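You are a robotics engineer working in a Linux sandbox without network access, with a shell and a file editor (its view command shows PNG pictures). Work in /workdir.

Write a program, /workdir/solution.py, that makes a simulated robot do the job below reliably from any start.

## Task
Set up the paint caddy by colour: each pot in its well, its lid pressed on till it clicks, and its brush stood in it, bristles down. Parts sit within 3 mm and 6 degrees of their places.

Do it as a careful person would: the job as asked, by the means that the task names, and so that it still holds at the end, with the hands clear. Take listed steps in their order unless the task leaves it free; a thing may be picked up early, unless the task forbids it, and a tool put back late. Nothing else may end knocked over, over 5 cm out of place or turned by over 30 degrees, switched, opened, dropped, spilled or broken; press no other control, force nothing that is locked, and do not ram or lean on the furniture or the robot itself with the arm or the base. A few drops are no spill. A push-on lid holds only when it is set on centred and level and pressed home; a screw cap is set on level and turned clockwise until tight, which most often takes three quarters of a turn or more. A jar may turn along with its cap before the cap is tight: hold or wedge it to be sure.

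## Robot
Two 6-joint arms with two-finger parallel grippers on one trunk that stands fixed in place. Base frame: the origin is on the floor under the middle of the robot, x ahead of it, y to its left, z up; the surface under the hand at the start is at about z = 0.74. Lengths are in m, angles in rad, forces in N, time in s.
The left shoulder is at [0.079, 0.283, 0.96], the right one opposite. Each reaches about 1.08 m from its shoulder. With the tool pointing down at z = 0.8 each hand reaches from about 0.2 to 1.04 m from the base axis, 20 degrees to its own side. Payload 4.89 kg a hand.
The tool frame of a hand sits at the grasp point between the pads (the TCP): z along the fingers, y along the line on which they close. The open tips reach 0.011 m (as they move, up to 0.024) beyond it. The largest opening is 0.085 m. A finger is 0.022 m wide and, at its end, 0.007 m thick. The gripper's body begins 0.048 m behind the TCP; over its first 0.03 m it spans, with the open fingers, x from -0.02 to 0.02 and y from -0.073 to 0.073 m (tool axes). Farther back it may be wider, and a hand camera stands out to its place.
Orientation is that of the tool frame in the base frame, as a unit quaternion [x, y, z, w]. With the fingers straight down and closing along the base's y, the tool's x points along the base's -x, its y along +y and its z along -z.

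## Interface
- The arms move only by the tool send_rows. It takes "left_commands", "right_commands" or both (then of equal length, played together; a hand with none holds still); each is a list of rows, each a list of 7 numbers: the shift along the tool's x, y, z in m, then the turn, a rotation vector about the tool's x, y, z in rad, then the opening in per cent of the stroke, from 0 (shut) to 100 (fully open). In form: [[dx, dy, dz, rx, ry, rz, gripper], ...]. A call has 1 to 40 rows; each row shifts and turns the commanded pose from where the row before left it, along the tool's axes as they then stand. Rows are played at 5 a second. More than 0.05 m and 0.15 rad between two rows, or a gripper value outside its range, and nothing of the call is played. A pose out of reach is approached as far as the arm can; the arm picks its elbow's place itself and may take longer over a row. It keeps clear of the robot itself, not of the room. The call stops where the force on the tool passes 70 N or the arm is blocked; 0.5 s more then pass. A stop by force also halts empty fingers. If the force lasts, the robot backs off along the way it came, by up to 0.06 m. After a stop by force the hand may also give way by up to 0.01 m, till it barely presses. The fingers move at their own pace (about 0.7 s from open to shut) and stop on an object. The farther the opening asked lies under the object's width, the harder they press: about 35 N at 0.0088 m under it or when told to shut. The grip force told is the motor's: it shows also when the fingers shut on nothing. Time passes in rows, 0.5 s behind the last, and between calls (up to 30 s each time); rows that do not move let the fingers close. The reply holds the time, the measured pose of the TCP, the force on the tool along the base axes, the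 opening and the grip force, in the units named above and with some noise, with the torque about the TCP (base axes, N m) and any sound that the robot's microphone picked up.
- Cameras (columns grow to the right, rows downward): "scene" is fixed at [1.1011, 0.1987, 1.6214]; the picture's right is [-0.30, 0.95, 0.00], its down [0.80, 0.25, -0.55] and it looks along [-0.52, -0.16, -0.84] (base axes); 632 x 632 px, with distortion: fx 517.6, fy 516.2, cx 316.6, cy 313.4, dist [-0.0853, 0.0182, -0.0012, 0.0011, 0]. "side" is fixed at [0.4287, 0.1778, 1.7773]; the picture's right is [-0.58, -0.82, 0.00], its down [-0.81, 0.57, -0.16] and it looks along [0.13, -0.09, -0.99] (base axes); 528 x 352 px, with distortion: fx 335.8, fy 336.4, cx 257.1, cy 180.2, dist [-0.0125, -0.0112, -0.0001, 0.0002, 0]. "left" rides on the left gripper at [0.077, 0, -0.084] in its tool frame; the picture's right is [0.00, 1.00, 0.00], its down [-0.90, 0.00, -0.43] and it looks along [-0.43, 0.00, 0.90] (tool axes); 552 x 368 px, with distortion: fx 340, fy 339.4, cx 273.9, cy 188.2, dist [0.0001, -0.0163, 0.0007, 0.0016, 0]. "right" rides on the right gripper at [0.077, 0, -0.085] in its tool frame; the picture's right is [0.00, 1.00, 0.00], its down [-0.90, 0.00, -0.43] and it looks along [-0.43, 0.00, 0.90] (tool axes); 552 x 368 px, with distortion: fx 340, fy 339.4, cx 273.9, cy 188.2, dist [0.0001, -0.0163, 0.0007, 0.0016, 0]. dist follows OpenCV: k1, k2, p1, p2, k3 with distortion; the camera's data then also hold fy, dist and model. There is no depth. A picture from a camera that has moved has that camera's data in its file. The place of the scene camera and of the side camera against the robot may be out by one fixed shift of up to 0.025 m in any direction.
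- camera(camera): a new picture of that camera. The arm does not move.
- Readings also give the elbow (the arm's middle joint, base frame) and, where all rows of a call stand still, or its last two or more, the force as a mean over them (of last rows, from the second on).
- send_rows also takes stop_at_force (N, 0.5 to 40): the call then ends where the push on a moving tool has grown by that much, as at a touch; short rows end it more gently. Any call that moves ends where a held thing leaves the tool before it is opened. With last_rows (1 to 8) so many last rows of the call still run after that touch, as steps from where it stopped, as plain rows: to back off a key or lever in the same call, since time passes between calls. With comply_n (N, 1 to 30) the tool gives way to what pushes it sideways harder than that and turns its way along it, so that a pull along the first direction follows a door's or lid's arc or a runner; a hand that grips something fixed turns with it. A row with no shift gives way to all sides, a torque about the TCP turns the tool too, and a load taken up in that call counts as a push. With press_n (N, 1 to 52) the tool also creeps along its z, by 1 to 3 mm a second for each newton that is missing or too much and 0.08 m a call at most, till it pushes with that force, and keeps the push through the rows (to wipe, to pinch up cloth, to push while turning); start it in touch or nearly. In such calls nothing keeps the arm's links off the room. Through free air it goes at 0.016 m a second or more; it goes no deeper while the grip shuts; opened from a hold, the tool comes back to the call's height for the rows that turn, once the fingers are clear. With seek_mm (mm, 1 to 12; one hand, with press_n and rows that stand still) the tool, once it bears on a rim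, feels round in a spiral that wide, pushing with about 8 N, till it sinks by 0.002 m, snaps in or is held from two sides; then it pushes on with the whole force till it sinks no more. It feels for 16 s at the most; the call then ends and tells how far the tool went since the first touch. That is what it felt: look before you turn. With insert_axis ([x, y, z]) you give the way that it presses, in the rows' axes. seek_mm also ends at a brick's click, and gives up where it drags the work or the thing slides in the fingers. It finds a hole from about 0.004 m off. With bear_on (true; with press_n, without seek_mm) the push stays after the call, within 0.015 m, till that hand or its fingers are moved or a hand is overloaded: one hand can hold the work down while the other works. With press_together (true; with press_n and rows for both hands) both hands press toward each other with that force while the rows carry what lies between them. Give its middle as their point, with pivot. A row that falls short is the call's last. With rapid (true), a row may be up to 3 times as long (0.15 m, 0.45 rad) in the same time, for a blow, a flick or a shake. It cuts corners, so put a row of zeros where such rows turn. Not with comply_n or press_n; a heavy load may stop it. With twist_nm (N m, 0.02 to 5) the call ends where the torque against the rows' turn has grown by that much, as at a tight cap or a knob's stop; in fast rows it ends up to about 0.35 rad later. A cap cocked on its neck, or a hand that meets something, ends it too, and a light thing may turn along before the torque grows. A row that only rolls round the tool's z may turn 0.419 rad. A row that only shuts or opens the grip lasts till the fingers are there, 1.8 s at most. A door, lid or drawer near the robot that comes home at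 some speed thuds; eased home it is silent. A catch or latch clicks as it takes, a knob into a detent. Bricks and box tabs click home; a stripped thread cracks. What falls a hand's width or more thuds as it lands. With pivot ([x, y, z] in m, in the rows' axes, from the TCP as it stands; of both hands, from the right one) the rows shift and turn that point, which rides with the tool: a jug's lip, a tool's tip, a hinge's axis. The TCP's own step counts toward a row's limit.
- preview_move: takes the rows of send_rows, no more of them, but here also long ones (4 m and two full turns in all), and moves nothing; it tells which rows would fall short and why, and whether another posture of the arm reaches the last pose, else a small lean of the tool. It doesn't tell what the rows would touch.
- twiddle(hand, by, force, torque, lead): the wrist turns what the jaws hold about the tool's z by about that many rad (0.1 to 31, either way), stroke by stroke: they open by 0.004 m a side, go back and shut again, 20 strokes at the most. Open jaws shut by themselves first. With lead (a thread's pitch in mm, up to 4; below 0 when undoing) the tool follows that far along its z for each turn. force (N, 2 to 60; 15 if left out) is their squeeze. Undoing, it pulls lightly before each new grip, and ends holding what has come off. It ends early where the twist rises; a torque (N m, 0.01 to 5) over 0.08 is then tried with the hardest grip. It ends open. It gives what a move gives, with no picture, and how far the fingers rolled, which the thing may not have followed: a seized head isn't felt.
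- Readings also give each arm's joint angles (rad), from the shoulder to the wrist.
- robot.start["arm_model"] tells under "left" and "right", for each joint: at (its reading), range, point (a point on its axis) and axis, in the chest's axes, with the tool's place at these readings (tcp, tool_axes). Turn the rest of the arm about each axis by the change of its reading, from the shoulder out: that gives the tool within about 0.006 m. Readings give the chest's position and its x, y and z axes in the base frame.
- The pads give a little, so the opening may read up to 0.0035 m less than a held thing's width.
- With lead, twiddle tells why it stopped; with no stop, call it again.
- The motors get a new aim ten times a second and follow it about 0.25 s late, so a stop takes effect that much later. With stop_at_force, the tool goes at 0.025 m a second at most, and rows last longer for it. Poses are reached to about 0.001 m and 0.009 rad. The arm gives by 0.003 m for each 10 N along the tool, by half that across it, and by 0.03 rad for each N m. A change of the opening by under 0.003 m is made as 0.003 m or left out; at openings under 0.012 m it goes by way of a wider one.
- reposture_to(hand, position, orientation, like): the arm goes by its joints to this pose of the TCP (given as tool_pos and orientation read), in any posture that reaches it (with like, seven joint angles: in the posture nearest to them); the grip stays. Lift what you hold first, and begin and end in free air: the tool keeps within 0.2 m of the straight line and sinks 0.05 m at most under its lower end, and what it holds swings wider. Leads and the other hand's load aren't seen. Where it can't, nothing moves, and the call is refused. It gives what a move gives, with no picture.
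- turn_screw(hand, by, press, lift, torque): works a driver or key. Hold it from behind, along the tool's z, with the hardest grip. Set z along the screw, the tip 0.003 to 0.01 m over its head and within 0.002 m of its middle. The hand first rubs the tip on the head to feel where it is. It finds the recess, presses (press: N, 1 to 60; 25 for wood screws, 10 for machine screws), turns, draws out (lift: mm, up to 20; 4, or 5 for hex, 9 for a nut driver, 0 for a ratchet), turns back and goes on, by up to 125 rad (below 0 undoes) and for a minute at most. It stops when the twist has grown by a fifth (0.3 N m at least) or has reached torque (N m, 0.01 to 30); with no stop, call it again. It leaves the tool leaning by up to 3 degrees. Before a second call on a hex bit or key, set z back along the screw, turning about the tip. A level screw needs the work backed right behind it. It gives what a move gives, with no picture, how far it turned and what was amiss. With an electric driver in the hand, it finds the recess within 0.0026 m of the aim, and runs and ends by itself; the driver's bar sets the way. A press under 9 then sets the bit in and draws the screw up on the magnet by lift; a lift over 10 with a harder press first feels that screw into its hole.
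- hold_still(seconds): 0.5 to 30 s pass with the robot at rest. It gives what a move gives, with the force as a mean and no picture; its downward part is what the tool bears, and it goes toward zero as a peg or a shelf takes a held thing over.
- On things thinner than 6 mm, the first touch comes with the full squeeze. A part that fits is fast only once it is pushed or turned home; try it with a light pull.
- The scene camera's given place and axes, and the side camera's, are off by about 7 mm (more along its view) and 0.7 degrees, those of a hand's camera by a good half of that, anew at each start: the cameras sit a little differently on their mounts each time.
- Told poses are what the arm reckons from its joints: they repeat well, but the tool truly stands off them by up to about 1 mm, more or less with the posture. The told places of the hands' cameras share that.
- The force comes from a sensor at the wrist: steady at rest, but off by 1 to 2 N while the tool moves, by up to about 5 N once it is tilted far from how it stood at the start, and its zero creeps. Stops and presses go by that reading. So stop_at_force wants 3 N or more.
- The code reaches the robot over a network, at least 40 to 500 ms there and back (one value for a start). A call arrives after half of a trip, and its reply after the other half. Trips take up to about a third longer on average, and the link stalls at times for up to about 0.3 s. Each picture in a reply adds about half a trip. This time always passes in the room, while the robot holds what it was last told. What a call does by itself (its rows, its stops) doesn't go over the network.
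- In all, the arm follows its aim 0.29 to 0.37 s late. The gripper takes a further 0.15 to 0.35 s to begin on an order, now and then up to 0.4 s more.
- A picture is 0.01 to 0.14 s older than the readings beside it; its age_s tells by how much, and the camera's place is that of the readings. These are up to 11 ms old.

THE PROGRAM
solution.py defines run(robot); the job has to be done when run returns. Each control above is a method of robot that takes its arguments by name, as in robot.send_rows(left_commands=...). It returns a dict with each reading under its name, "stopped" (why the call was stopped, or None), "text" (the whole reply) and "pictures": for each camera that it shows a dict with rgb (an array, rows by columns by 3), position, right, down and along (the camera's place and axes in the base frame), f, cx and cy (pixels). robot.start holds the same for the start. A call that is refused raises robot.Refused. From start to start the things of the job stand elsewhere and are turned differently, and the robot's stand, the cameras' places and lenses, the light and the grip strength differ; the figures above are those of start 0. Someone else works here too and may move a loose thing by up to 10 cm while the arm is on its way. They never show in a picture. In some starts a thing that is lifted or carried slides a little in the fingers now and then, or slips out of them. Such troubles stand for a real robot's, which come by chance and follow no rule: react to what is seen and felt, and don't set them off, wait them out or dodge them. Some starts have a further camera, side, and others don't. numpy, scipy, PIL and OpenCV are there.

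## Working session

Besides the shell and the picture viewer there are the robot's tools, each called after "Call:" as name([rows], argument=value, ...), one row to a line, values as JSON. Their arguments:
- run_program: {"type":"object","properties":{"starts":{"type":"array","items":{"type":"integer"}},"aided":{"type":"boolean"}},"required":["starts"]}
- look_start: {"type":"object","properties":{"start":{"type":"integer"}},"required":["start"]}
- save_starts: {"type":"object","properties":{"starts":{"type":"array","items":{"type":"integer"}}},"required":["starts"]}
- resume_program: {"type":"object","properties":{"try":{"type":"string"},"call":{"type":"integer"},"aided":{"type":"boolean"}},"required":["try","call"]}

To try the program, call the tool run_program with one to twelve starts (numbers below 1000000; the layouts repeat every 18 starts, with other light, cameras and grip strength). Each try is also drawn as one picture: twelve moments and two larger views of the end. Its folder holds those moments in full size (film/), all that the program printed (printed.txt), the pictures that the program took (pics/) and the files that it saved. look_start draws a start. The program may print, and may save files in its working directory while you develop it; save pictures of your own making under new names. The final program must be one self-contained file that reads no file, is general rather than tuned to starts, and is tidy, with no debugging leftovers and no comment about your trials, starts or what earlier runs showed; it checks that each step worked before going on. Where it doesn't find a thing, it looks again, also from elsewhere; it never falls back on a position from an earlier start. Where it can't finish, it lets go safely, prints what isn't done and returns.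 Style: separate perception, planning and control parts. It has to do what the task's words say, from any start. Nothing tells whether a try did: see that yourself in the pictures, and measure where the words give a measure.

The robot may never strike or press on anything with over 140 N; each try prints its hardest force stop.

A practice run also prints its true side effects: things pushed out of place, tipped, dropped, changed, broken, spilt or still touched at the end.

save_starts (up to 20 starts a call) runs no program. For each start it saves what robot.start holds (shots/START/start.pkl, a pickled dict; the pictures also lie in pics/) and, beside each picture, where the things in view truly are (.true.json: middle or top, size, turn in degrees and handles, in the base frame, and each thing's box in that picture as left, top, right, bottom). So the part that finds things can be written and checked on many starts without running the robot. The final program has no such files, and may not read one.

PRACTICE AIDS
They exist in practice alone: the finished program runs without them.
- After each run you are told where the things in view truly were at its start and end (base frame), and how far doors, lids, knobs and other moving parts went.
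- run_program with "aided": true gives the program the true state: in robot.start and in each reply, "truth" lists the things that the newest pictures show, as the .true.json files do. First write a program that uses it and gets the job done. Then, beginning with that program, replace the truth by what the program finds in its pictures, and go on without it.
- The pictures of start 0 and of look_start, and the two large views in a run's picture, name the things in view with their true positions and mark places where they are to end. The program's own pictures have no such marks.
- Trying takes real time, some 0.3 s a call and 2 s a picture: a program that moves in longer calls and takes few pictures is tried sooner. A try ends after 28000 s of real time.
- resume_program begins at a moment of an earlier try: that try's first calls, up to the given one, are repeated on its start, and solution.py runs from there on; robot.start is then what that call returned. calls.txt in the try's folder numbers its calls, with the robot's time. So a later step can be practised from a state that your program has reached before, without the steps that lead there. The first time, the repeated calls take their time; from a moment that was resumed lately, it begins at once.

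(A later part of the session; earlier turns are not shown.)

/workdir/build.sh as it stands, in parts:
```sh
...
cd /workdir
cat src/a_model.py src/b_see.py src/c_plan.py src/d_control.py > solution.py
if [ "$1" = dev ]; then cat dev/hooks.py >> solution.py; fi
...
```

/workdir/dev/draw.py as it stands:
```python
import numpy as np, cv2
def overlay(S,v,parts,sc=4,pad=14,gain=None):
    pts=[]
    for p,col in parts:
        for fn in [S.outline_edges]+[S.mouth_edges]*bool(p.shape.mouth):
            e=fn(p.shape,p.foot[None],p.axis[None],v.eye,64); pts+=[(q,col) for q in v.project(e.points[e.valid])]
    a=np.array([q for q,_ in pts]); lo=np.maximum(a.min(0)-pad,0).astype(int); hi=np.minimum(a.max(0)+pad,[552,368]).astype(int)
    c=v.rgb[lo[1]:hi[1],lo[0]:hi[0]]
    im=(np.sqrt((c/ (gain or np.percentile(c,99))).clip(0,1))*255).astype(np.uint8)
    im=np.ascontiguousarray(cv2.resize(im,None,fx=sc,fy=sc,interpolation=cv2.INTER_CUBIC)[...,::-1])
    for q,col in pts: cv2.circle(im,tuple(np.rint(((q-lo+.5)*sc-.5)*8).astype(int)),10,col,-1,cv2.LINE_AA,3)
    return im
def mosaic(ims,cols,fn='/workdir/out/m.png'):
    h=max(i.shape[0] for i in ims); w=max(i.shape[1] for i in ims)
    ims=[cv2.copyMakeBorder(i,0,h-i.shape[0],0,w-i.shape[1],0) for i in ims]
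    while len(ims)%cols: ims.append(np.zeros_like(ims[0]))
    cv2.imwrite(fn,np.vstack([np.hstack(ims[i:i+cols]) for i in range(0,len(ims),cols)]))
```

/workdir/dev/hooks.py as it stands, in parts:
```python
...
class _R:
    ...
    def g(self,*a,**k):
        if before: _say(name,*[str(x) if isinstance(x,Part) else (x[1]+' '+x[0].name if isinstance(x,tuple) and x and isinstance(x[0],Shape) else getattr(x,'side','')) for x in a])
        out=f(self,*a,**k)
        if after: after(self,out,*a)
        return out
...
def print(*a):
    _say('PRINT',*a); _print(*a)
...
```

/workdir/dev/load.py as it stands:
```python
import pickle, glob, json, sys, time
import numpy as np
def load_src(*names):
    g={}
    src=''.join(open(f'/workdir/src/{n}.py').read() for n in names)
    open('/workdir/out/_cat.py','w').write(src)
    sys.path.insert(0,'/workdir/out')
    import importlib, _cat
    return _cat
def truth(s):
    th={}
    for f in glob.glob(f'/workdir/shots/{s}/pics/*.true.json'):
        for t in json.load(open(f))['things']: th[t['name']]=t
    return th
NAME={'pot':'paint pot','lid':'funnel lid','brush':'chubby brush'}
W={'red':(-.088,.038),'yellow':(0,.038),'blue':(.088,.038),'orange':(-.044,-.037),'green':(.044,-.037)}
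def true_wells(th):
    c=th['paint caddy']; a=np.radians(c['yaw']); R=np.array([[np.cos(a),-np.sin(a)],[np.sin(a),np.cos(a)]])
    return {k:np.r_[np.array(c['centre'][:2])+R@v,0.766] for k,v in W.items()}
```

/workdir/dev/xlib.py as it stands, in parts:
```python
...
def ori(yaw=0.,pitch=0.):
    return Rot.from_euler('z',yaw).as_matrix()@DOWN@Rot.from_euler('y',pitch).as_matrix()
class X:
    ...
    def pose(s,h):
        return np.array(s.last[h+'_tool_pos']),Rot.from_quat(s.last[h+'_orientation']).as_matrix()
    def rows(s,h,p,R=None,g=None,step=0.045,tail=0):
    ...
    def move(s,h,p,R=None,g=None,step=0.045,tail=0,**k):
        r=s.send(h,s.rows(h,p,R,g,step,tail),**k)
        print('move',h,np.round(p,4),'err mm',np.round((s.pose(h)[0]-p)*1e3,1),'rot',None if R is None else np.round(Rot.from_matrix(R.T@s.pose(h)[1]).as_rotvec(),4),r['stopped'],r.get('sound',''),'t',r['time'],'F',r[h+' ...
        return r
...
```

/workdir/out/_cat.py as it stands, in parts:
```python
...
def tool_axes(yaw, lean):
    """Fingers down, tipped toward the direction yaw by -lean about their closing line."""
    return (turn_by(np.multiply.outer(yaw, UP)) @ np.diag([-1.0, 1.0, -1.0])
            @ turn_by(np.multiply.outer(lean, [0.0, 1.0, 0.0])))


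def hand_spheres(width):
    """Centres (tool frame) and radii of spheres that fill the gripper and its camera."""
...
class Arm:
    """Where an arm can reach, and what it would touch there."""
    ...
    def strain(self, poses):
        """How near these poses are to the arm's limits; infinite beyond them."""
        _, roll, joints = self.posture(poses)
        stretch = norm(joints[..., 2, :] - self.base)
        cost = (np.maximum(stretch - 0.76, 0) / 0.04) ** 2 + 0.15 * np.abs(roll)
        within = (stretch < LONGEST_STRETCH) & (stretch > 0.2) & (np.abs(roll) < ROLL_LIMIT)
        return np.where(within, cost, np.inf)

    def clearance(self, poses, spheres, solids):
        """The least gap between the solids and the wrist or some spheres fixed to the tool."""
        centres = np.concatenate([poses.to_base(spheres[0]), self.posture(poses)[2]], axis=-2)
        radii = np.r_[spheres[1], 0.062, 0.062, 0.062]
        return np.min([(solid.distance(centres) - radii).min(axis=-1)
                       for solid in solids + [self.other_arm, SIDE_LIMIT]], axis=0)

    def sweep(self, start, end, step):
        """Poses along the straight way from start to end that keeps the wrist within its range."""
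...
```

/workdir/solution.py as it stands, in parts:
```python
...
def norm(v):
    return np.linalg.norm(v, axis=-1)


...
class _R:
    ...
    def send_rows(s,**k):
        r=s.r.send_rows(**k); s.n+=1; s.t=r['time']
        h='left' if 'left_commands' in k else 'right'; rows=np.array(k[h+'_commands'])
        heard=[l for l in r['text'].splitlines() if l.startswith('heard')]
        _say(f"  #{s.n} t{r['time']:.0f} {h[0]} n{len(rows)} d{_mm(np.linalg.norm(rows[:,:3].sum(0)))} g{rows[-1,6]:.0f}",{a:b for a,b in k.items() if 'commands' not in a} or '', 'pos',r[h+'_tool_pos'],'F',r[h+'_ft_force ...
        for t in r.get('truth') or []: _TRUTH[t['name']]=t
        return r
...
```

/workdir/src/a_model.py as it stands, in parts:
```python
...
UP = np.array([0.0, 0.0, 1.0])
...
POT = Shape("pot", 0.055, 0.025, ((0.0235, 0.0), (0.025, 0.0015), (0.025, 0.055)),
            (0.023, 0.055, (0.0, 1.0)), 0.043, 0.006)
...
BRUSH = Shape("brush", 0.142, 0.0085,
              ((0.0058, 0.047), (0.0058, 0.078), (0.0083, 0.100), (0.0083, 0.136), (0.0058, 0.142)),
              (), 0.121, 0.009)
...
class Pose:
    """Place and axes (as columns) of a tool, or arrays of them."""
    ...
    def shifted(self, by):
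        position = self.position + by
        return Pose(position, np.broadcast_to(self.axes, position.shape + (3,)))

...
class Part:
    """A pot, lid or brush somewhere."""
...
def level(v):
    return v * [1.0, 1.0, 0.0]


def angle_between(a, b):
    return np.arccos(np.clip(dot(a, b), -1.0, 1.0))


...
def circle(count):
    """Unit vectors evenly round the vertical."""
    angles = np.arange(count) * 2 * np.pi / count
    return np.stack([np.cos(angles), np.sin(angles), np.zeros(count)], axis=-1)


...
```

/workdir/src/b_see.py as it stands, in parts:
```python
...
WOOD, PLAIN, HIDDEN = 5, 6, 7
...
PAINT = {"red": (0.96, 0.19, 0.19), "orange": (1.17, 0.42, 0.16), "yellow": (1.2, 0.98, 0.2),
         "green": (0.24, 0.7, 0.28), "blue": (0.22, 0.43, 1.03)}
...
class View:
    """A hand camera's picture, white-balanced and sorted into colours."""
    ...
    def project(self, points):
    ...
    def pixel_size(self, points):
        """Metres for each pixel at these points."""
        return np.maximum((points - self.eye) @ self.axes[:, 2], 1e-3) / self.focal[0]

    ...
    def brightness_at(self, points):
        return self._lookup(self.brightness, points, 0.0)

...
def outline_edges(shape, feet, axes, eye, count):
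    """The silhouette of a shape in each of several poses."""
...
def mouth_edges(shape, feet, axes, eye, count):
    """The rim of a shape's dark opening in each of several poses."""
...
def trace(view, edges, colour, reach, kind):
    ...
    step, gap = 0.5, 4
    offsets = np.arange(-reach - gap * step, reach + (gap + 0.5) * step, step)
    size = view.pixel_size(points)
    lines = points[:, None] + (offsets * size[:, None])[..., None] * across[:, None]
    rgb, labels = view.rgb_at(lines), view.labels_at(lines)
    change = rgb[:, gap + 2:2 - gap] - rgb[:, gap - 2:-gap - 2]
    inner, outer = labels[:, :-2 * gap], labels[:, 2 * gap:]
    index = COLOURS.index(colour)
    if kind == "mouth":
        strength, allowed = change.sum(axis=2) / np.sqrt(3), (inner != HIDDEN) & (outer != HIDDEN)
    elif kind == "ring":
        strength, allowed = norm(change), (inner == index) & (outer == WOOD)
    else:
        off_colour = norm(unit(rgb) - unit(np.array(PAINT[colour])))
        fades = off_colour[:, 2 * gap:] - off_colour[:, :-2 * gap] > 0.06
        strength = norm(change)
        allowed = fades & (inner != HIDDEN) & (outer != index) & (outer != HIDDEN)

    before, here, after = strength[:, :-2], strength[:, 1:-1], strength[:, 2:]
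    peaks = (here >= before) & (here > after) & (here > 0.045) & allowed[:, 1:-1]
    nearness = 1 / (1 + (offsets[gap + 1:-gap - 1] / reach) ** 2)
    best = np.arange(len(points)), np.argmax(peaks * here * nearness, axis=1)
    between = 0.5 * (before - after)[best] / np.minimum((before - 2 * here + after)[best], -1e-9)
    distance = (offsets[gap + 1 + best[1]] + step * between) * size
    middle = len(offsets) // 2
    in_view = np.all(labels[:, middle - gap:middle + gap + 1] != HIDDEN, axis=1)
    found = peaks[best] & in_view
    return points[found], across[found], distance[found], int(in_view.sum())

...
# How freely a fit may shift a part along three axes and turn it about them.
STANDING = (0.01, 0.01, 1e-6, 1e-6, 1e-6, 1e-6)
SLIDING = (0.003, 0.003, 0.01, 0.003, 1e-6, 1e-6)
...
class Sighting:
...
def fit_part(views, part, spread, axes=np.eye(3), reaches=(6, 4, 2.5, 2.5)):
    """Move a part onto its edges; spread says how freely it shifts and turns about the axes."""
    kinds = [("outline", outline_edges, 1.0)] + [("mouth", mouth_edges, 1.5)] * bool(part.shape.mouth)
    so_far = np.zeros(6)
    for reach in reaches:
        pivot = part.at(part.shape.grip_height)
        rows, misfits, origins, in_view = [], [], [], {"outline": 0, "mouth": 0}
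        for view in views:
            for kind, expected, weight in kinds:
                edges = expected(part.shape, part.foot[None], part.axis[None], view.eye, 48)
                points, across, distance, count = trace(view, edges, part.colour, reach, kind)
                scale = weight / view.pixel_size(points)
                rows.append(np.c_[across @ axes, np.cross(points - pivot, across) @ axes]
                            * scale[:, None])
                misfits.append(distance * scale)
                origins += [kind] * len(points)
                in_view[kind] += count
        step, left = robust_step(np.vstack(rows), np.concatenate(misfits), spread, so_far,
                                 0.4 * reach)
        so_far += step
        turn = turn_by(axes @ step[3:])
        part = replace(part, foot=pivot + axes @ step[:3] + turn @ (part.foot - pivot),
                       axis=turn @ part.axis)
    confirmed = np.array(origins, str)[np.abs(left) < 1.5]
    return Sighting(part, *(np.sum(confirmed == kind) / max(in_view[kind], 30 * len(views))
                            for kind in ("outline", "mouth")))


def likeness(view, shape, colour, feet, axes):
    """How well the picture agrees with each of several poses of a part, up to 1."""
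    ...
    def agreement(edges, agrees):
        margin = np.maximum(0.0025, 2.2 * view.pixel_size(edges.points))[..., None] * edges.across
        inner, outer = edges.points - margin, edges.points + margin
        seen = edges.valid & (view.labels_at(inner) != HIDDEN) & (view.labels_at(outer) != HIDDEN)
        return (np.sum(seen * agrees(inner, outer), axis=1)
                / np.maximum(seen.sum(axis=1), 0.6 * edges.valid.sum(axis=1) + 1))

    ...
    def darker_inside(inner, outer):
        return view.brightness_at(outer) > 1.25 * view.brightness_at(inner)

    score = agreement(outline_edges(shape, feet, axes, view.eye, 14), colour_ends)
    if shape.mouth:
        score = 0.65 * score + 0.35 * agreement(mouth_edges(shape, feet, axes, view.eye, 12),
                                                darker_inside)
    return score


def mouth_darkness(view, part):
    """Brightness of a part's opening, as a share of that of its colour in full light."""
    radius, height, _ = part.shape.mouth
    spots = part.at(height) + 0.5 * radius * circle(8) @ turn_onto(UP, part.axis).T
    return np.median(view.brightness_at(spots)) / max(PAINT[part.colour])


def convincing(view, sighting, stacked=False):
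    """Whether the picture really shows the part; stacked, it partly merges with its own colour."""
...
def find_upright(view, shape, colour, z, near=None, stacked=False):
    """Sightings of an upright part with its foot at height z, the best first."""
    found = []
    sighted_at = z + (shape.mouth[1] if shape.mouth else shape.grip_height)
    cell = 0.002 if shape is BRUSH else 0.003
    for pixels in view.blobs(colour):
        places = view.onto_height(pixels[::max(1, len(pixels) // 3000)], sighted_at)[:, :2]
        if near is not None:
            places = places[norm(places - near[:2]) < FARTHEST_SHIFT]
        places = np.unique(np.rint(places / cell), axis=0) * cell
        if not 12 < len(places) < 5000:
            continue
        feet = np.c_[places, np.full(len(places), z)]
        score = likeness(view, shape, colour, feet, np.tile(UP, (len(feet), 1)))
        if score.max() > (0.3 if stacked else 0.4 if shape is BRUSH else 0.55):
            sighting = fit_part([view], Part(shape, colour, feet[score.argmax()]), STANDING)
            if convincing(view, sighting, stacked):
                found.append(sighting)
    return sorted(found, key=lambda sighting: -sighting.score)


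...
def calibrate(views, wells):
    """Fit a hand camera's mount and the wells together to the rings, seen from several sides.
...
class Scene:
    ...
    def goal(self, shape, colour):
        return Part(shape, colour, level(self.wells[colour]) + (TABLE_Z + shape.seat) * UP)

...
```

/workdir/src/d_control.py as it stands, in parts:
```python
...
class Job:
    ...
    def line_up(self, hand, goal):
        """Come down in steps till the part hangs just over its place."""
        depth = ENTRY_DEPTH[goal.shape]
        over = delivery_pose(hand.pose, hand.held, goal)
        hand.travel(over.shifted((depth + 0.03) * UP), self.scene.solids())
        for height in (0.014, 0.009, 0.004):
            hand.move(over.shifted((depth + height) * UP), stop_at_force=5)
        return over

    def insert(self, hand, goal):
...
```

```bash
cd /workdir/dev; cat >> load.py <<'EOF'
def replay(S,run,n):
    import cv2
    e=[e for e in pickle.load(open(f'/workdir/runs/{run}/views.pkl','rb')) if e['n']==n][0]
    fs=sorted(glob.glob(f'/workdir/runs/{run}/pics/*_{e["side"]}.png'),key=lambda f:int(f.split('/')[-1].split('_')[0]))
    js=[(f,json.load(open(f[:-4]+'.json'))) for f in fs]
    k=[x for x in pickle.load(open(f'/workdir/runs/{run}/views.pkl','rb')) if x['side']==e['side']]
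    idx=[x['n'] for x in k].index(n)+1
    f,j=js[idx]
    pic=dict(j); pic['rgb']=cv2.imread(f)[...,::-1]
    v=S.View(pic,S.Pose(*e['pose']),e['width'],e['mount'],e['white']); v.file=f
    held=e['held'] and S.Part({s.name:s for s in S.STACK}[e['held'][0]],*e['held'][1:])
    return v,held,e['truth']
def true_part(S,truth,shape,c):
    t=truth[f'{c} {NAME[shape.name]}']; return S.Part(shape,c,np.array(t['centre'])-[0,0,shape.height/2])
EOF
ls ../runs/010_start0/pics | sed -n '40,50p'; cat ../runs/010_start0/pics/000_left.json; sed -n '60,70p' ../runs/010_start0/calls.txt | cut -c1-150; sed -n '113,141p' ../runs/010_start0/trace.txt | cut -c1-170; grep -B8 -m1 "no free way" ../runs/010_start0/trace.txt | cut -c1-170
```

```text
056_left.png
060_left.json
060_left.png
063_left.json
063_left.png
066_left.json
066_left.png
069_left.json
069_left.png
074_left.json
074_left.png
{"position": [0.622, 0.3754, 1.1441], "right": [-0.0001, 1.0, 0.0003], "down": [0.902, -0.0, 0.4317], "along": [0.4317, 0.0002, -0.902], "f": 340.0, "cx": 273.9, "cy": 188.2, "fy": 339.4, "dist": [0.0001, -0.0163, 0.0007, 0.0016, 0], "model": "radial", "age_s": 0.017}60 90.0 s send_rows
61 91.3 s send_rows
62 91.4 s camera
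63 92.5 s send_rows
64 93.4 s send_rows
65 95.8 s send_rows
66 96.7 s send_rows
67 96.8 s camera
68 98.0 s send_rows
69 100.1 s send_rows
70 104.2 s send_rows
   grip right lean 0 roll 0.05 gap 45.7 err [0.9, -1.9, 0.5] true_tilt 0
  #100 t142 r n1 d42.7 g80  pos [0.4902, -0.1916, 0.8413] F [-0.6, 0.2, 0.3] w 0.0684 0.1 
  #101 t145 r n1 d41.0 g80 {'stop_at_force': 5} pos [0.4897, -0.1923, 0.8004] F [-0.4, 0.2, -0.5] w 0.068 0.0 
  #102 t146 r n1 d6.1 g80 {'stop_at_force': 5} pos [0.4896, -0.192, 0.7947] F [-0.7, 0.4, 0.6] w 0.068 0.0 
  #103 cam right
  #104 t148 r n1 d0.0 g0  pos [0.4897, -0.192, 0.7949] F [-1.5, 0.0, 3.4] w 0.0496 34.7 
  #105 t149 r n2 d30.0 g0  pos [0.4899, -0.192, 0.824] F [-0.2, 0.0, -0.9] w 0.0496 34.6 
aim right
  #106 t150 r n2 d41.9 g0  pos [0.4898, -0.1921, 0.8667] F [-0.8, 0.8, -0.7] w 0.0496 35.2 
  #107 t152 r n8 d231.1 g0  pos [0.6912, -0.0781, 0.8656] F [-1.0, 0.2, -0.1] w 0.0496 34.3 
  #108 cam right
   held in tool [0.1, -1.4, 10.8] tilt 0.1 err [1.6, -1.5, 1.3] true_tilt 0
   goal [0.6485, -0.0901, 0.746] 
insert right blue pot
  #109 t154 r n2 d44.3 g0  pos [0.6479, -0.0889, 0.8656] F [-0.5, 0.4, 0.0] w 0.0492 33.1 
  #110 t155 r n1 d15.8 g0  pos [0.648, -0.0888, 0.8498] F [-0.5, 0.0, -0.1] w 0.0492 33.1 
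  #111 t156 r n1 d16.0 g0 {'stop_at_force': 5} pos [0.6488, -0.0886, 0.8343] F [-0.8, 0.5, -0.1] w 0.0492 33.6 
  #112 t157 r n1 d5.6 g0 {'stop_at_force': 5} pos [0.6478, -0.0891, 0.8287] F [-0.5, 0.7, -0.1] w 0.0492 32.9 
  #113 t158 r n1 d4.9 g0 {'stop_at_force': 5} pos [0.6478, -0.0891, 0.8229] F [-1.1, 0.2, -1.0] w 0.0492 33.2 
   lined up: foot-goal [-0.7, -0.0, 23.1] tilt 0.5
  #114 t163 r n22 d25.6 g0 {'stop_at_force': 6} pos [0.6482, -0.0882, 0.8009] F [-0.3, 0.6, 1.2] w 0.0492 32.8 stopped in row 22 (right hand): the force on the tool chang
  #115 t164 r n1 d0.0 g80  pos [0.6482, -0.0883, 0.8009] F [-0.1, 0.5, 0.2] w 0.068 0.0 
confirm right blue pot
  #116 t166 r n2 d60.0 g80  pos [0.6478, -0.0882, 0.8605] F [0.1, 0.3, -0.8] w 0.0684 0.1 
  #117 t166 r n1 d20.4 g80  pos [0.6475, -0.0885, 0.8815] F [-0.7, 0.6, -0.7] w 0.0684 0.0 
  #118 cam right
  #119 t168 r n2 d59.4 g80  pos [0.6476, -0.0885, 0.9409] F [-0.1, 0.5, -0.6] w 0.0684 0.0 
  #120 cam right
PRINT Trying again: the blue pot does not stand in its place.
  #444 t584 r n3 d56.4 g100  pos [0.6931, -0.2509, 1.1695] F [-0.8, 0.3, -0.1] w 0.0851 0.1 
  #445 cam right
  #446 t586 r n4 d170.4 g100  pos [0.6927, -0.0796, 1.1699] F [-0.5, 1.0, -0.4] w 0.0851 0.0 
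  #447 cam right
  #448 t588 r n4 d78.9 g100  pos [0.6134, -0.081, 1.1691] F [0.0, 0.6, -0.7] w 0.0851 0.1 
  #449 cam right
   loose 14 wells 5 card ([1.013, 0.152, 0.832], [-0.86, 0.1, 0.5], [0.216, 0.23, 0.1])
hover red pot
PRINT Trying again: there is no free way for the arm.
```

```bash
cd /workdir/dev; python - <<'EOF'
import re
s=open('load.py').read()
old=s[s.index("    fs=sorted("):s.index("    pic=dict(j)")]
s=s.replace(old,"""    f=f'/workdir/runs/{run}/pics/{n-1:03d}_{e["side"]}.png'; j=json.load(open(f[:-4]+'.json'))\n""")
open('load.py','w').write(s)
EOF
ls ../runs/010_start0/pics/*.png | sed -n '22,30p' | xargs -n1 basename | tr '\n' ' '; grep " cam " ../runs/010_start0/trace.txt | sed -n '18,26p' | tr '\n' ' '
```

```text
063_left.png 066_left.png 069_left.png 074_left.png 080_left.png 087_left.png 089_left.png 092_left.png 094_left.png   #53 cam left   #55 cam left   #58 cam left   #62 cam left   #67 cam left   #73 cam left   #75 cam left   #77 cam left   #79 cam left 
```

```bash
cd /workdir/dev; python - <<'EOF'
s=open('load.py').read()
s=s[:s.index('def replay')]+'''_C={}
def replay(S,run,n):
    import cv2
    if run not in _C: _C[run]=pickle.load(open(f'/workdir/runs/{run}/views.pkl','rb'))
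    e=[e for e in _C[run] if e['n']==n][0]
    fs=sorted(glob.glob(f'/workdir/runs/{run}/pics/*_{e["side"]}.png'),key=lambda f:int(f.split('/')[-1].split('_')[0]))
    k=[x['n'] for x in _C[run] if x['side']==e['side']]
    f=fs[len(fs)-len(k)+k.index(n)]
    pic=json.load(open(f[:-4]+'.json')); pic['rgb']=cv2.imread(f)[...,::-1]
    v=S.View(pic,S.Pose(*e['pose']),e['width'],e['mount'],e['white']); v.file=f
    held=e['held'] and S.Part({s.name:s for s in S.STACK}[e['held'][0]],*e['held'][1:])
    return v,held,e['truth']
def true_part(S,truth,shape,c):
    t=truth[f'{c} {NAME[shape.name]}']; return S.Part(shape,c,np.array(t['centre'])-[0,0,shape.height/2])
def full():
    return load_src('a_model','b_see','c_plan','d_control')
PAL=np.array([[255,0,0],[255,255,0],[0,0,255],[255,140,0],[0,200,0],[150,110,70],[200,200,200],[40,40,40]],np.uint8)
def show(S,v,parts=(),labels=True):
    import cv2
    im=np.ascontiguousarray((np.sqrt((v.rgb/1.5).clip(0,1))*255).astype(np.uint8)[...,::-1])
    for p in parts:
        for fn in [S.outline_edges]+[S.mouth_edges]*bool(p.shape.mouth):
            e=fn(p.shape,p.foot[None],p.axis[None],v.eye,48)
            for q in v.project(e.points[e.valid]): cv2.circle(im,tuple(np.rint(q*8).astype(int)),7,(255,0,255),-1,cv2.LINE_AA,3)
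    return np.hstack([im,PAL[v.labels][...,::-1]]) if labels else im
'''
open('load.py','w').write(s)
EOF
grep -B2 "no longer" ../runs/010_start0/trace.txt | grep cam | head -3
cat > t10.py <<'EOF'
from load import *
from draw import mosaic
S=full(); run='010_start0'; ims=[]
for n,c in ((67,'blue'),(103,'blue'),(118,'blue')):
    v,held,tr=replay(S,run,n); p=true_part(S,tr,S.POT,c)
    f=S.fit_part([v],p,S.STANDING,reaches=(12,8,4,2.5)); print(n,v.file,f.outline,f.mouth,S.mouth_darkness(v,f.part),(f.part.foot-p.foot)*1e3, S.likeness(v,S.POT,c,f.part.foot[None],f.part.axis[None]))
    ims.append(show(S,v,[f.part]))
mosaic(ims,1)
EOF
python t10.py
```

```text
  #67 cam left
  #232 cam left
  #268 cam left
67 /workdir/runs/010_start0/pics/080_left.png 0.5070422535211268 0.5208333333333334 0.23068757 [ 7.12484058e-01 -1.13192622e+00  1.15931927e-05] [0.72631579]
103 /workdir/runs/010_start0/pics/123_right.png 0.6857142857142857 0.5 0.20681831 [ 1.57269378e+00 -1.63491201e+00  3.26302141e-05] [0.74722222]
118 /workdir/runs/010_start0/pics/140_right.png 0.5694444444444444 0.8958333333333334 0.26357332 [ 2.11296981e+00 -1.45894274e+00  1.43515513e-05] [0.415]
```

View /workdir/out/m.png

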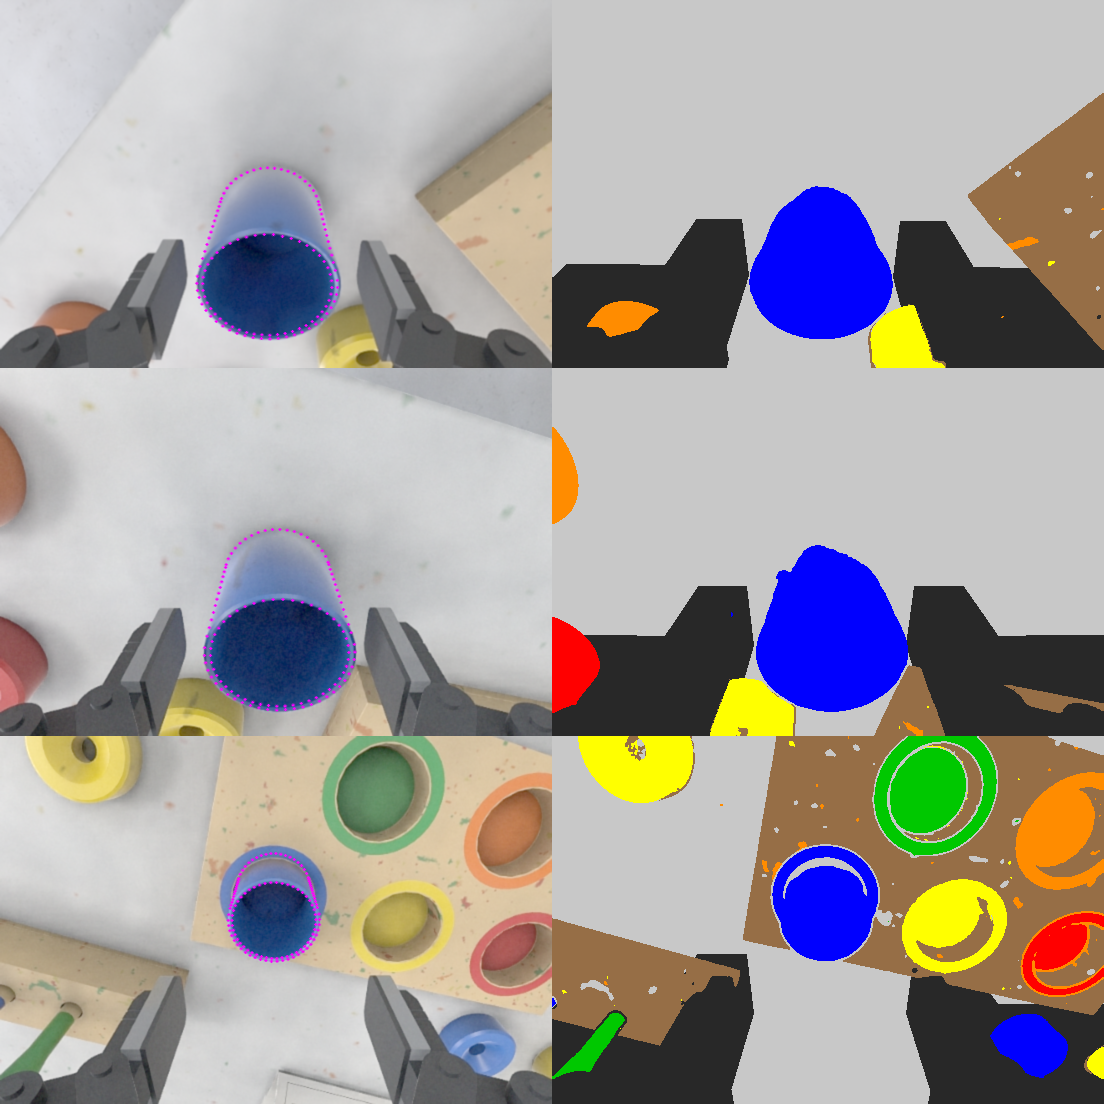

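```bash
cd /workdir; cat > dev/x8.py <<'EOF'
def run(robot):
    x=X(robot); out=[]
    x.move('left',[0.4,0.42,1.12],ori(0,0))
    rng=np.random.default_rng(1)
    for p,R in (([0.62,-0.05,0.98],ori(0.5,0)),([0.80,-0.05,1.0],ori(0.6,-0.3))):
        for mode in ('plain','guard'):
            for pattern in ((5,1),(1,5),(2.5,2),(3,1)):
                x.last=robot.send_rows(right_commands=x.rows('right',p,R,60)); x.cmd['right']=(np.array(p),R)
                p0,R0=x.pose('right'); rec=[]; c=np.zeros(3)
                for k in range(7):
                    lat=np.r_[rng.uniform(-.7,.7,2),0]*1e-3*(k>3)
                    d=np.array([0,0,-pattern[0]*1e-3])+lat/pattern[1]
                    c=c+d*pattern[1]
                    x.last=robot.send_rows(right_commands=[[*map(float,R.T@d),0,0,0,60]]*pattern[1],**({'stop_at_force':8} if mode=='guard' else {}))
                    p1,R1=x.pose('right')
                    rec.append(np.r_[(p1-p-c)*1e3,np.linalg.norm(Rot.from_matrix(R1@R.T).as_rotvec())*1e3])
                x.cmd['right']=(np.array(p)+c,R)
                out.append(f"{p} {mode} {pattern} first {np.round((p0-p)*1e3,1)} "+' '.join('(%.1f %.1f %.1f|%.0f)'%tuple(r) for r in rec))
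    open('out.txt','w').write('\n'.join(out)+'\n')
EOF
cat dev/xlib.py dev/x8.py > solution.py
```

```text
(no output)
```

Call:
run_program(starts=[0], aided=true)

```text
start 0: the program ran to its end; ended at 147 s after 129 calls; force stops 0; side effects: none; picture: runs/011_start0/film.png
truly, at the start (base frame, m): paint caddy middle [0.61, 0.0, 0.753], turned -90.0 degrees; red paint pot middle [0.549, 0.217, 0.767], turned -107.0 degrees; red chubby brush middle [0.745, -0.291, 0.817], turned -95.0 degrees; yellow paint pot middle [0.748, 0.211, 0.767], turned -67.0 degrees; yellow chubby brush middle [0.755, -0.159, 0.817], turned -95.0 degrees; blue paint pot middle [0.489, -0.19, 0.767], turned -159.0 degrees; blue chubby brush middle [0.748, -0.247, 0.817], turned -95.0 degrees; orange paint pot middle [0.671, 0.26, 0.767], turned -9.0 degrees; orange chubby brush middle [0.741, -0.334, 0.817], turned -95.0 degrees; green paint pot middle [0.579, 0.368, 0.767], turned 83.0 degrees; green chubby brush middle [0.752, -0.203, 0.817], turned -95.0 degrees; red funnel lid middle [0.574, -0.325, 0.751], turned -125.0 degrees; yellow funnel lid middle [0.59, -0.213, 0.751], turned 164.0 degrees; blue funnel lid middle [0.743, 0.116, 0.751], turned -13.0 degrees; orange funnel lid middle [0.472, -0.332, 0.751], turned 6.0 degrees; green funnel lid middle [0.466, 0.29, 0.751], turned -84.0 degrees
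truly, at the end (base frame, m): paint caddy middle [0.61, 0.0, 0.753], turned -90.0 degrees; red paint pot middle [0.549, 0.217, 0.767], turned -107.0 degrees; red chubby brush middle [0.745, -0.291, 0.817], turned -95.0 degrees; yellow paint pot middle [0.748, 0.211, 0.767], turned -67.0 degrees; yellow chubby brush middle [0.755, -0.159, 0.817], turned -95.0 degrees; blue paint pot middle [0.489, -0.19, 0.767], turned -159.0 degrees; blue chubby brush middle [0.748, -0.247, 0.817], turned -95.0 degrees; orange paint pot middle [0.671, 0.26, 0.767], turned -9.0 degrees; orange chubby brush middle [0.741, -0.334, 0.817], turned -95.0 degrees; green paint pot middle [0.579, 0.368, 0.767], turned 83.0 degrees; green chubby brush middle [0.752, -0.203, 0.817], turned -95.0 degrees; red funnel lid middle [0.574, -0.325, 0.751], turned -125.0 degrees; yellow funnel lid middle [0.59, -0.213, 0.751], turned 164.0 degrees; blue funnel lid middle [0.743, 0.116, 0.751], turned -13.0 degrees; orange funnel lid middle [0.472, -0.332, 0.751], turned 6.0 degrees; green funnel lid middle [0.466, 0.29, 0.751], turned -84.0 degrees
move left [0.4  0.42 1.12] err mm [ 0.2  0.5 -0.8] rot [ 0.002 -0.004  0.002] None  t 2.1 F [-0.4, -0.3, 1.0] w 0.0851 0.0
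```

```bash
cd /workdir; cat runs/011_start0/out.txt
```

```text
[0.62, -0.05, 0.98] plain (5, 1) first [-0.2  0.5  0.1] (0.3 -0.1 0.2|2) (0.1 0.0 -0.2|2) (0.0 0.0 -0.0|3) (0.2 0.1 -0.3|2) (0.3 -0.2 -0.5|2) (-0.1 -0.1 0.3|2) (0.1 -0.1 0.2|2)
[0.62, -0.05, 0.98] plain (1, 5) first [-0.4  0.  -0.8] (0.0 -0.1 0.1|2) (-0.1 0.2 -0.0|2) (-0.2 0.3 -0.8|2) (-0.4 0.2 -0.2|2) (-0.2 -0.5 -0.4|2) (-0.3 -0.3 0.3|2) (0.0 0.0 0.2|2)
[0.62, -0.05, 0.98] plain (2.5, 2) first [ 0.2 -0.5 -0.1] (0.0 -0.3 -0.1|2) (0.2 -0.2 -0.5|2) (0.0 0.0 -0.2|2) (0.1 -0.1 -0.7|2) (0.4 -0.1 0.3|2) (-0.1 0.2 -0.0|2) (-0.4 -0.2 -0.2|2)
[0.62, -0.05, 0.98] plain (3, 1) first [ 0.  -0.1 -0.6] (0.0 0.0 -0.0|2) (-0.2 0.1 -0.4|2) (0.0 0.0 0.1|2) (0.1 0.1 0.6|2) (-0.1 -0.3 0.1|2) (0.1 -0.5 -0.0|2) (0.3 -0.1 -0.0|2)
[0.62, -0.05, 0.98] guard (5, 1) first [-0.7 -0.2 -0.3] (-0.2 0.0 0.2|2) (-0.2 0.0 -0.6|2) (-0.3 0.2 0.3|2) (-0.3 0.1 0.2|2) (0.5 -0.3 0.1|2) (-0.2 -0.7 -0.0|2) (0.3 0.2 -0.1|2)
[0.62, -0.05, 0.98] guard (1, 5) first [-0.4  0.  -0.2] (-0.1 0.3 -0.3|2) (-0.2 0.1 0.4|2) (-0.2 0.1 0.2|2) (-0.3 0.3 -0.3|2) (-0.7 -0.4 0.1|2) (-0.6 0.2 -0.0|2) (-0.4 -0.3 -0.1|2)
[0.62, -0.05, 0.98] guard (2.5, 2) first [-1.1 -0.2 -0.3] (-0.1 0.2 -0.5|2) (-0.1 0.3 0.5|2) (0.0 0.4 -0.0|2) (-0.2 0.3 -0.5|2) (-0.8 -0.3 0.7|2) (-0.2 -0.3 -0.2|2) (-0.9 -0.8 -0.6|2)
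[0.62, -0.05, 0.98] guard (3, 1) first [-0.7 -0.9 -0.3] (-0.4 -0.7 -0.1|2) (-0.7 -0.8 -0.1|2) (-0.6 -0.7 -0.3|2) (-0.7 -0.7 -0.3|2) (-0.8 -0.3 -0.6|2) (-0.1 -0.5 -0.5|2) (-0.2 -0.2 -0.3|2)
[0.8, -0.05, 1.0] plain (5, 1) first [-0.4 -0.9  0.2] (0.0 -0.8 -0.2|4) (-0.8 -1.0 -0.3|4) (-0.7 -0.8 -0.4|6) (-0.7 -0.9 -0.1|6) (-0.0 -0.1 -0.0|6) (-0.3 0.0 -0.2|4) (-0.3 0.1 0.4|4)
[0.8, -0.05, 1.0] plain (1, 5) first [-0.3 -0.8 -0.6] (0.1 -0.5 -0.2|1) (0.1 -0.7 -0.6|1) (0.1 -0.4 -0.7|1) (0.0 -0.6 -0.9|1) (-0.3 -0.9 -1.2|1) (-0.2 -0.2 -1.5|1) (-0.3 -0.2 -1.8|1)
[0.8, -0.05, 1.0] plain (2.5, 2) first [-0.1 -0.7 -2.4] (-0.7 -0.4 -1.3|1) (0.1 -0.1 -1.5|1) (0.3 0.0 -1.7|1) (0.0 -0.2 -2.1|1) (-0.1 -0.0 -1.6|1) (-0.5 0.5 -1.7|1) (-0.2 -0.2 -1.4|1)
[0.8, -0.05, 1.0] plain (3, 1) first [ 0.   0.4 -1.8] (-0.1 -0.1 -1.4|1) (0.0 0.1 -1.4|1) (-0.2 -0.1 -1.6|1) (-0.2 -0.1 -1.7|1) (-0.4 -0.3 -1.6|1) (-0.3 -0.1 -1.9|1) (-0.7 0.4 -1.7|1)
[0.8, -0.05, 1.0] guard (5, 1) first [ 0.  -0.2 -2.1] (-0.1 0.0 -2.3|1) (-0.1 0.2 -2.4|1) (-0.3 0.1 -1.9|1) (-0.3 0.0 -2.2|1) (-0.4 -0.1 -2.0|1) (0.0 0.4 -2.1|1) (-0.4 0.7 -1.4|1)
[0.8, -0.05, 1.0] guard (1, 5) first [ 0.   0.1 -2.1] (0.2 0.1 -2.2|1) (-0.1 0.1 -2.2|1) (0.1 0.0 -2.7|1) (0.4 -0.1 -2.9|1) (-0.2 -0.1 -3.0|1) (-0.1 0.5 -3.1|1) (-0.6 0.2 -2.5|1)
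[0.8, -0.05, 1.0] guard (2.5, 2) first [-0.2  0.9 -3.4] (-0.3 0.8 -2.2|1) (-0.3 0.9 -3.0|1) (-0.1 0.7 -3.8|1) (-0.6 0.8 -2.7|1) (-0.0 0.9 -3.0|1) (0.3 1.0 -3.1|1) (-0.3 0.4 -3.4|1)
[0.8, -0.05, 1.0] guard (3, 1) first [-0.1  0.6 -3.8] (-0.1 0.7 -2.9|1) (-0.4 0.5 -3.1|1) (-0.4 0.4 -3.2|1) (-0.2 0.6 -3.4|1) (-0.3 0.3 -3.6|1) (-0.5 0.9 -3.2|1) (0.3 0.8 -3.3|1)
```

```bash
cd /workdir; python - <<'EOF'
s=open('src/b_see.py').read()
s=s.replace('''    if kind == "mouth":
        strength, allowed = change.sum(axis=2) / np.sqrt(3), (inner != HIDDEN) & (outer != HIDDEN)
''','''    favour = 1.0
    if kind == "mouth":
        strength, allowed = change.sum(axis=2) / np.sqrt(3), (inner != HIDDEN) & (outer != HIDDEN)
        favour = np.where(labels[:, 2 * gap + 2:] == index, 6.0, 1.0)
''')
s=s.replace("nearness = 1 / (1 +","nearness = favour / (1 +")
s=s.replace("    confirmed = np.array(origins, str)[np.abs(left) < 1.5]\n","    tolerance = max(1.5, 0.0007 / views[0].pixel_size(part.middle))\n    confirmed = np.array(origins, str)[np.abs(left) < tolerance]\n")
s=s.replace('''        return view.brightness_at(outer) > 1.25 * view.brightness_at(inner)

    score = agreement(outline_edges(shape, feet, axes, view.eye, 14), colour_ends)
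    if shape.mouth:
        score = 0.65 * score + 0.35 * agreement(mouth_edges(shape, feet, axes, view.eye, 12),
                                                darker_inside)
    return score
''','''        inside = view.brightness_at(inner)
        return (view.brightness_at(outer) > 1.25 * inside) & (inside < 0.7 * max(PAINT[colour]))

    score = agreement(outline_edges(shape, feet, axes, view.eye, 14), colour_ends)
    if shape.mouth:
        mouth = agreement(mouth_edges(shape, feet, axes, view.eye, 16), darker_inside)
        score += (mouth - score) * (0.6 if shape is POT else 0.35)
    return score
''')
s=s.replace('''        if score.max() > (0.3 if stacked else 0.4 if shape is BRUSH else 0.55):
            sighting = fit_part([view], Part(shape, colour, feet[score.argmax()]), STANDING)
            if convincing(view, sighting, stacked):
                found.append(sighting)
''','''        for _ in range(3 if stacked else 1):
            if score.max() > (0.3 if stacked else 0.4 if shape is BRUSH else 0.55):
                foot = feet[score.argmax()]
                sighting = fit_part([view], Part(shape, colour, foot), STANDING)
                if convincing(view, sighting, stacked):
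                    found.append(sighting)
                score[norm(feet - foot) < 0.005] = 0
''')
s=s.replace("STANDING = (0.01, 0.01, 1e-6, 1e-6, 1e-6, 1e-6)","STANDING = (0.01, 0.01, 0.0001, 1e-6, 1e-6, 1e-6)")
open('src/b_see.py','w').write(s)
s=open('src/d_control.py').read()
s=s.replace('''        for height in (0.014, 0.009, 0.004):
            hand.move(over.shifted((depth + height) * UP), stop_at_force=5)
        return over
''','''        hand.move(over.shifted((depth + 0.014) * UP), stop_at_force=5)
        for _ in range(3):
            for height in (0.009, 0.004):
                hand.move(over.shifted((depth + height) * UP), stop_at_force=5)
            if norm(level(hand.held.foot - goal.foot)) < (0.001 if goal.shape is BRUSH else 0.0006):
                break
        return over
''')
open('src/d_control.py','w').write(s)
EOF
cd dev; cat > t10.py <<'EOF'
from load import *
from draw import mosaic
np.set_printoptions(precision=2,suppress=True,linewidth=200)
S=full(); run='010_start0'; ims=[]
for n,c in ((67,'blue'),(103,'blue'),(232,'yellow'),(268,'yellow'),(118,'blue'),(120,'blue')):
    v,held,tr=replay(S,run,n); p=true_part(S,tr,S.POT,c)
    f=S.fit_part([v],p,S.STANDING,reaches=(12,8,4,2.5)); print(n,round(f.outline,2),round(f.mouth,2),(f.part.foot-p.foot)*1e3, S.likeness(v,S.POT,c,f.part.foot[None],f.part.axis[None]),[((g.part.foot-p.foot)*1e3,round(g.outline,2),round(g.mouth,2)) for g in S.find_upright(v,S.POT,c,p.foot[2],p.foot,True)])
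a=S.Arm('right')
st=S.Pose(np.array([0.6134, -0.081, 1.1691]),S.tool_axes(0.,.12))
leg=a.sweep(st,a.rest.shifted(.05*S.UP),.01); print(a.strain(leg)); print(a.clearance(leg,S.hand_spheres(.085),[]))
EOF
python t10.py; python t3.py | tail -16
```

```text
67 0.49 0.56 [ 0.5  -0.69  0.23] [0.83] []
103 0.83 0.9 [ 1.43 -1.56  0.63] [0.85] [(array([ 1.39, -1.57,  0.63]), np.float64(0.83), np.float64(0.92)), (array([ 1.4 , -1.57,  0.63]), np.float64(0.83), np.float64(0.92))]
232 0.66 0.52 [0.9  0.15 0.2 ] [0.72] []
268 0.63 0.35 [ 1.56 -0.    0.28] [0.74] []
118 0.56 0.9 [ 2.03 -1.48  0.13] [0.64] [(array([ 2.03, -1.49,  0.14]), np.float64(0.56), np.float64(0.92))]
120 0.49 1.0 [ 1.69 -1.89  0.04] [0.68] [(array([ 1.69, -1.86,  0.04]), np.float64(0.5), np.float64(1.0))]
[0.05 0.05 0.05 0.04 0.04 0.04 0.04 0.04 0.04 0.04 0.03 0.03 0.03 0.03 0.03 0.02 0.02 0.02 0.02 0.02 0.01 0.01 0.01 0.01 0.   0.   0.   0.   0.01 0.01 0.01 0.02 0.02 0.02 0.03 0.03 0.04 0.04 0.05
 0.05 0.05 0.06 0.06]
[0.34 0.35 0.35 0.36 0.36 0.37 0.38 0.38 0.39 0.39 0.4  0.41 0.41 0.42 0.43 0.43 0.44 0.45 0.46 0.46 0.47 0.48 0.49 0.49 0.5  0.51 0.52 0.52 0.53 0.54 0.55 0.56 0.56 0.57 0.57 0.58 0.59 0.59 0.6
 0.6  0.61 0.61 0.62]
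('pot', np.False_) 253
[[  0.4    0.41   0.46   0.51   0.55   0.62   0.66]
 [  0.03   0.27   0.39   0.44   0.48   0.57   0.72]
 [  0.03   0.27   0.39   0.44   0.48   0.57   0.72]
 [  0.     0.04   0.07   0.1    0.14   0.3    0.78]
 [  0.     0.37   0.58   0.97   1.     1.     1.  ]
 [  0.     0.37   0.45   0.53   0.58   0.67   0.85]
 [ 37.91 149.81 215.15 307.39 394.21 523.76 688.05]]
('pot', np.True_) 102
[[ 0.61  0.73  0.8   0.84  0.92  1.    1.  ]
 [ 0.6   0.76  0.82  0.86  0.92  1.    1.  ]
 [ 0.6   0.76  0.82  0.86  0.92  1.    1.  ]
 [ 0.18  0.36  0.51  0.61  0.73  0.86  0.96]
 [ 0.52  0.79  0.98  1.    1.    1.    1.  ]
 [ 0.    0.19  0.23  0.28  0.33  0.37  0.43]
 [ 0.4   1.13  2.73  3.87  5.4   7.61 13.06]]
```

```bash
cd /workdir/dev; cat > t11.py <<'EOF'
from load import *
from draw import mosaic, overlay
np.set_printoptions(precision=2,suppress=True,linewidth=200)
S=full(); run='010_start0'; ims=[]
for n,c in ((62,'blue'),(67,'blue'),(232,'yellow'),(268,'yellow'),(103,'blue')):
    v,held,tr=replay(S,run,n); p=true_part(S,tr,S.POT,c)
    f=S.fit_part([v],p,(.01,.01,.01,1e-6,1e-6,1e-6),reaches=(6,4,4,2.5,2.5)); print(n,round(f.outline,2),round(f.mouth,2),(f.part.foot-p.foot)*1e3)
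    if n in(67,232): ims.append(overlay(S,v,[(f.part,(0,0,255))]))
mosaic(ims,2)
tw=true_wells(truth(0))
for ns in ((49,51,53,55,58),(32,35,38,41,43)):
    try: vs=[replay(S,run,n)[0] for n in ns]
    except IndexError: print([e['n'] for e in pickle.load(open(f'../runs/{run}/views.pkl','rb'))][:22]); continue
    m,w,c=S.calibrate(vs,tw); print(m*1e3,c,(w['red']-tw['red'])*1e3,[np.degrees(S.angle_between(v.axes[:,2],-S.UP)).round() for v in vs])
EOF
python t11.py
```

```text
62 0.72 0.75 [-0.01  0.46  0.74]
67 0.64 1.0 [-0.09  0.51  1.92]
232 0.9 0.94 [-0.14  0.55  2.25]
268 0.89 0.9 [0.18 0.59 2.13]
103 0.83 0.94 [ 0.8  -1.77  1.31]
[7, 9, 11, 13, 15, 20, 22, 24, 26, 28, 31, 34, 37, 39, 42, 47, 50, 53, 55, 58, 62, 67]
[7, 9, 11, 13, 15, 20, 22, 24, 26, 28, 31, 34, 37, 39, 42, 47, 50, 53, 55, 58, 62, 67]
```

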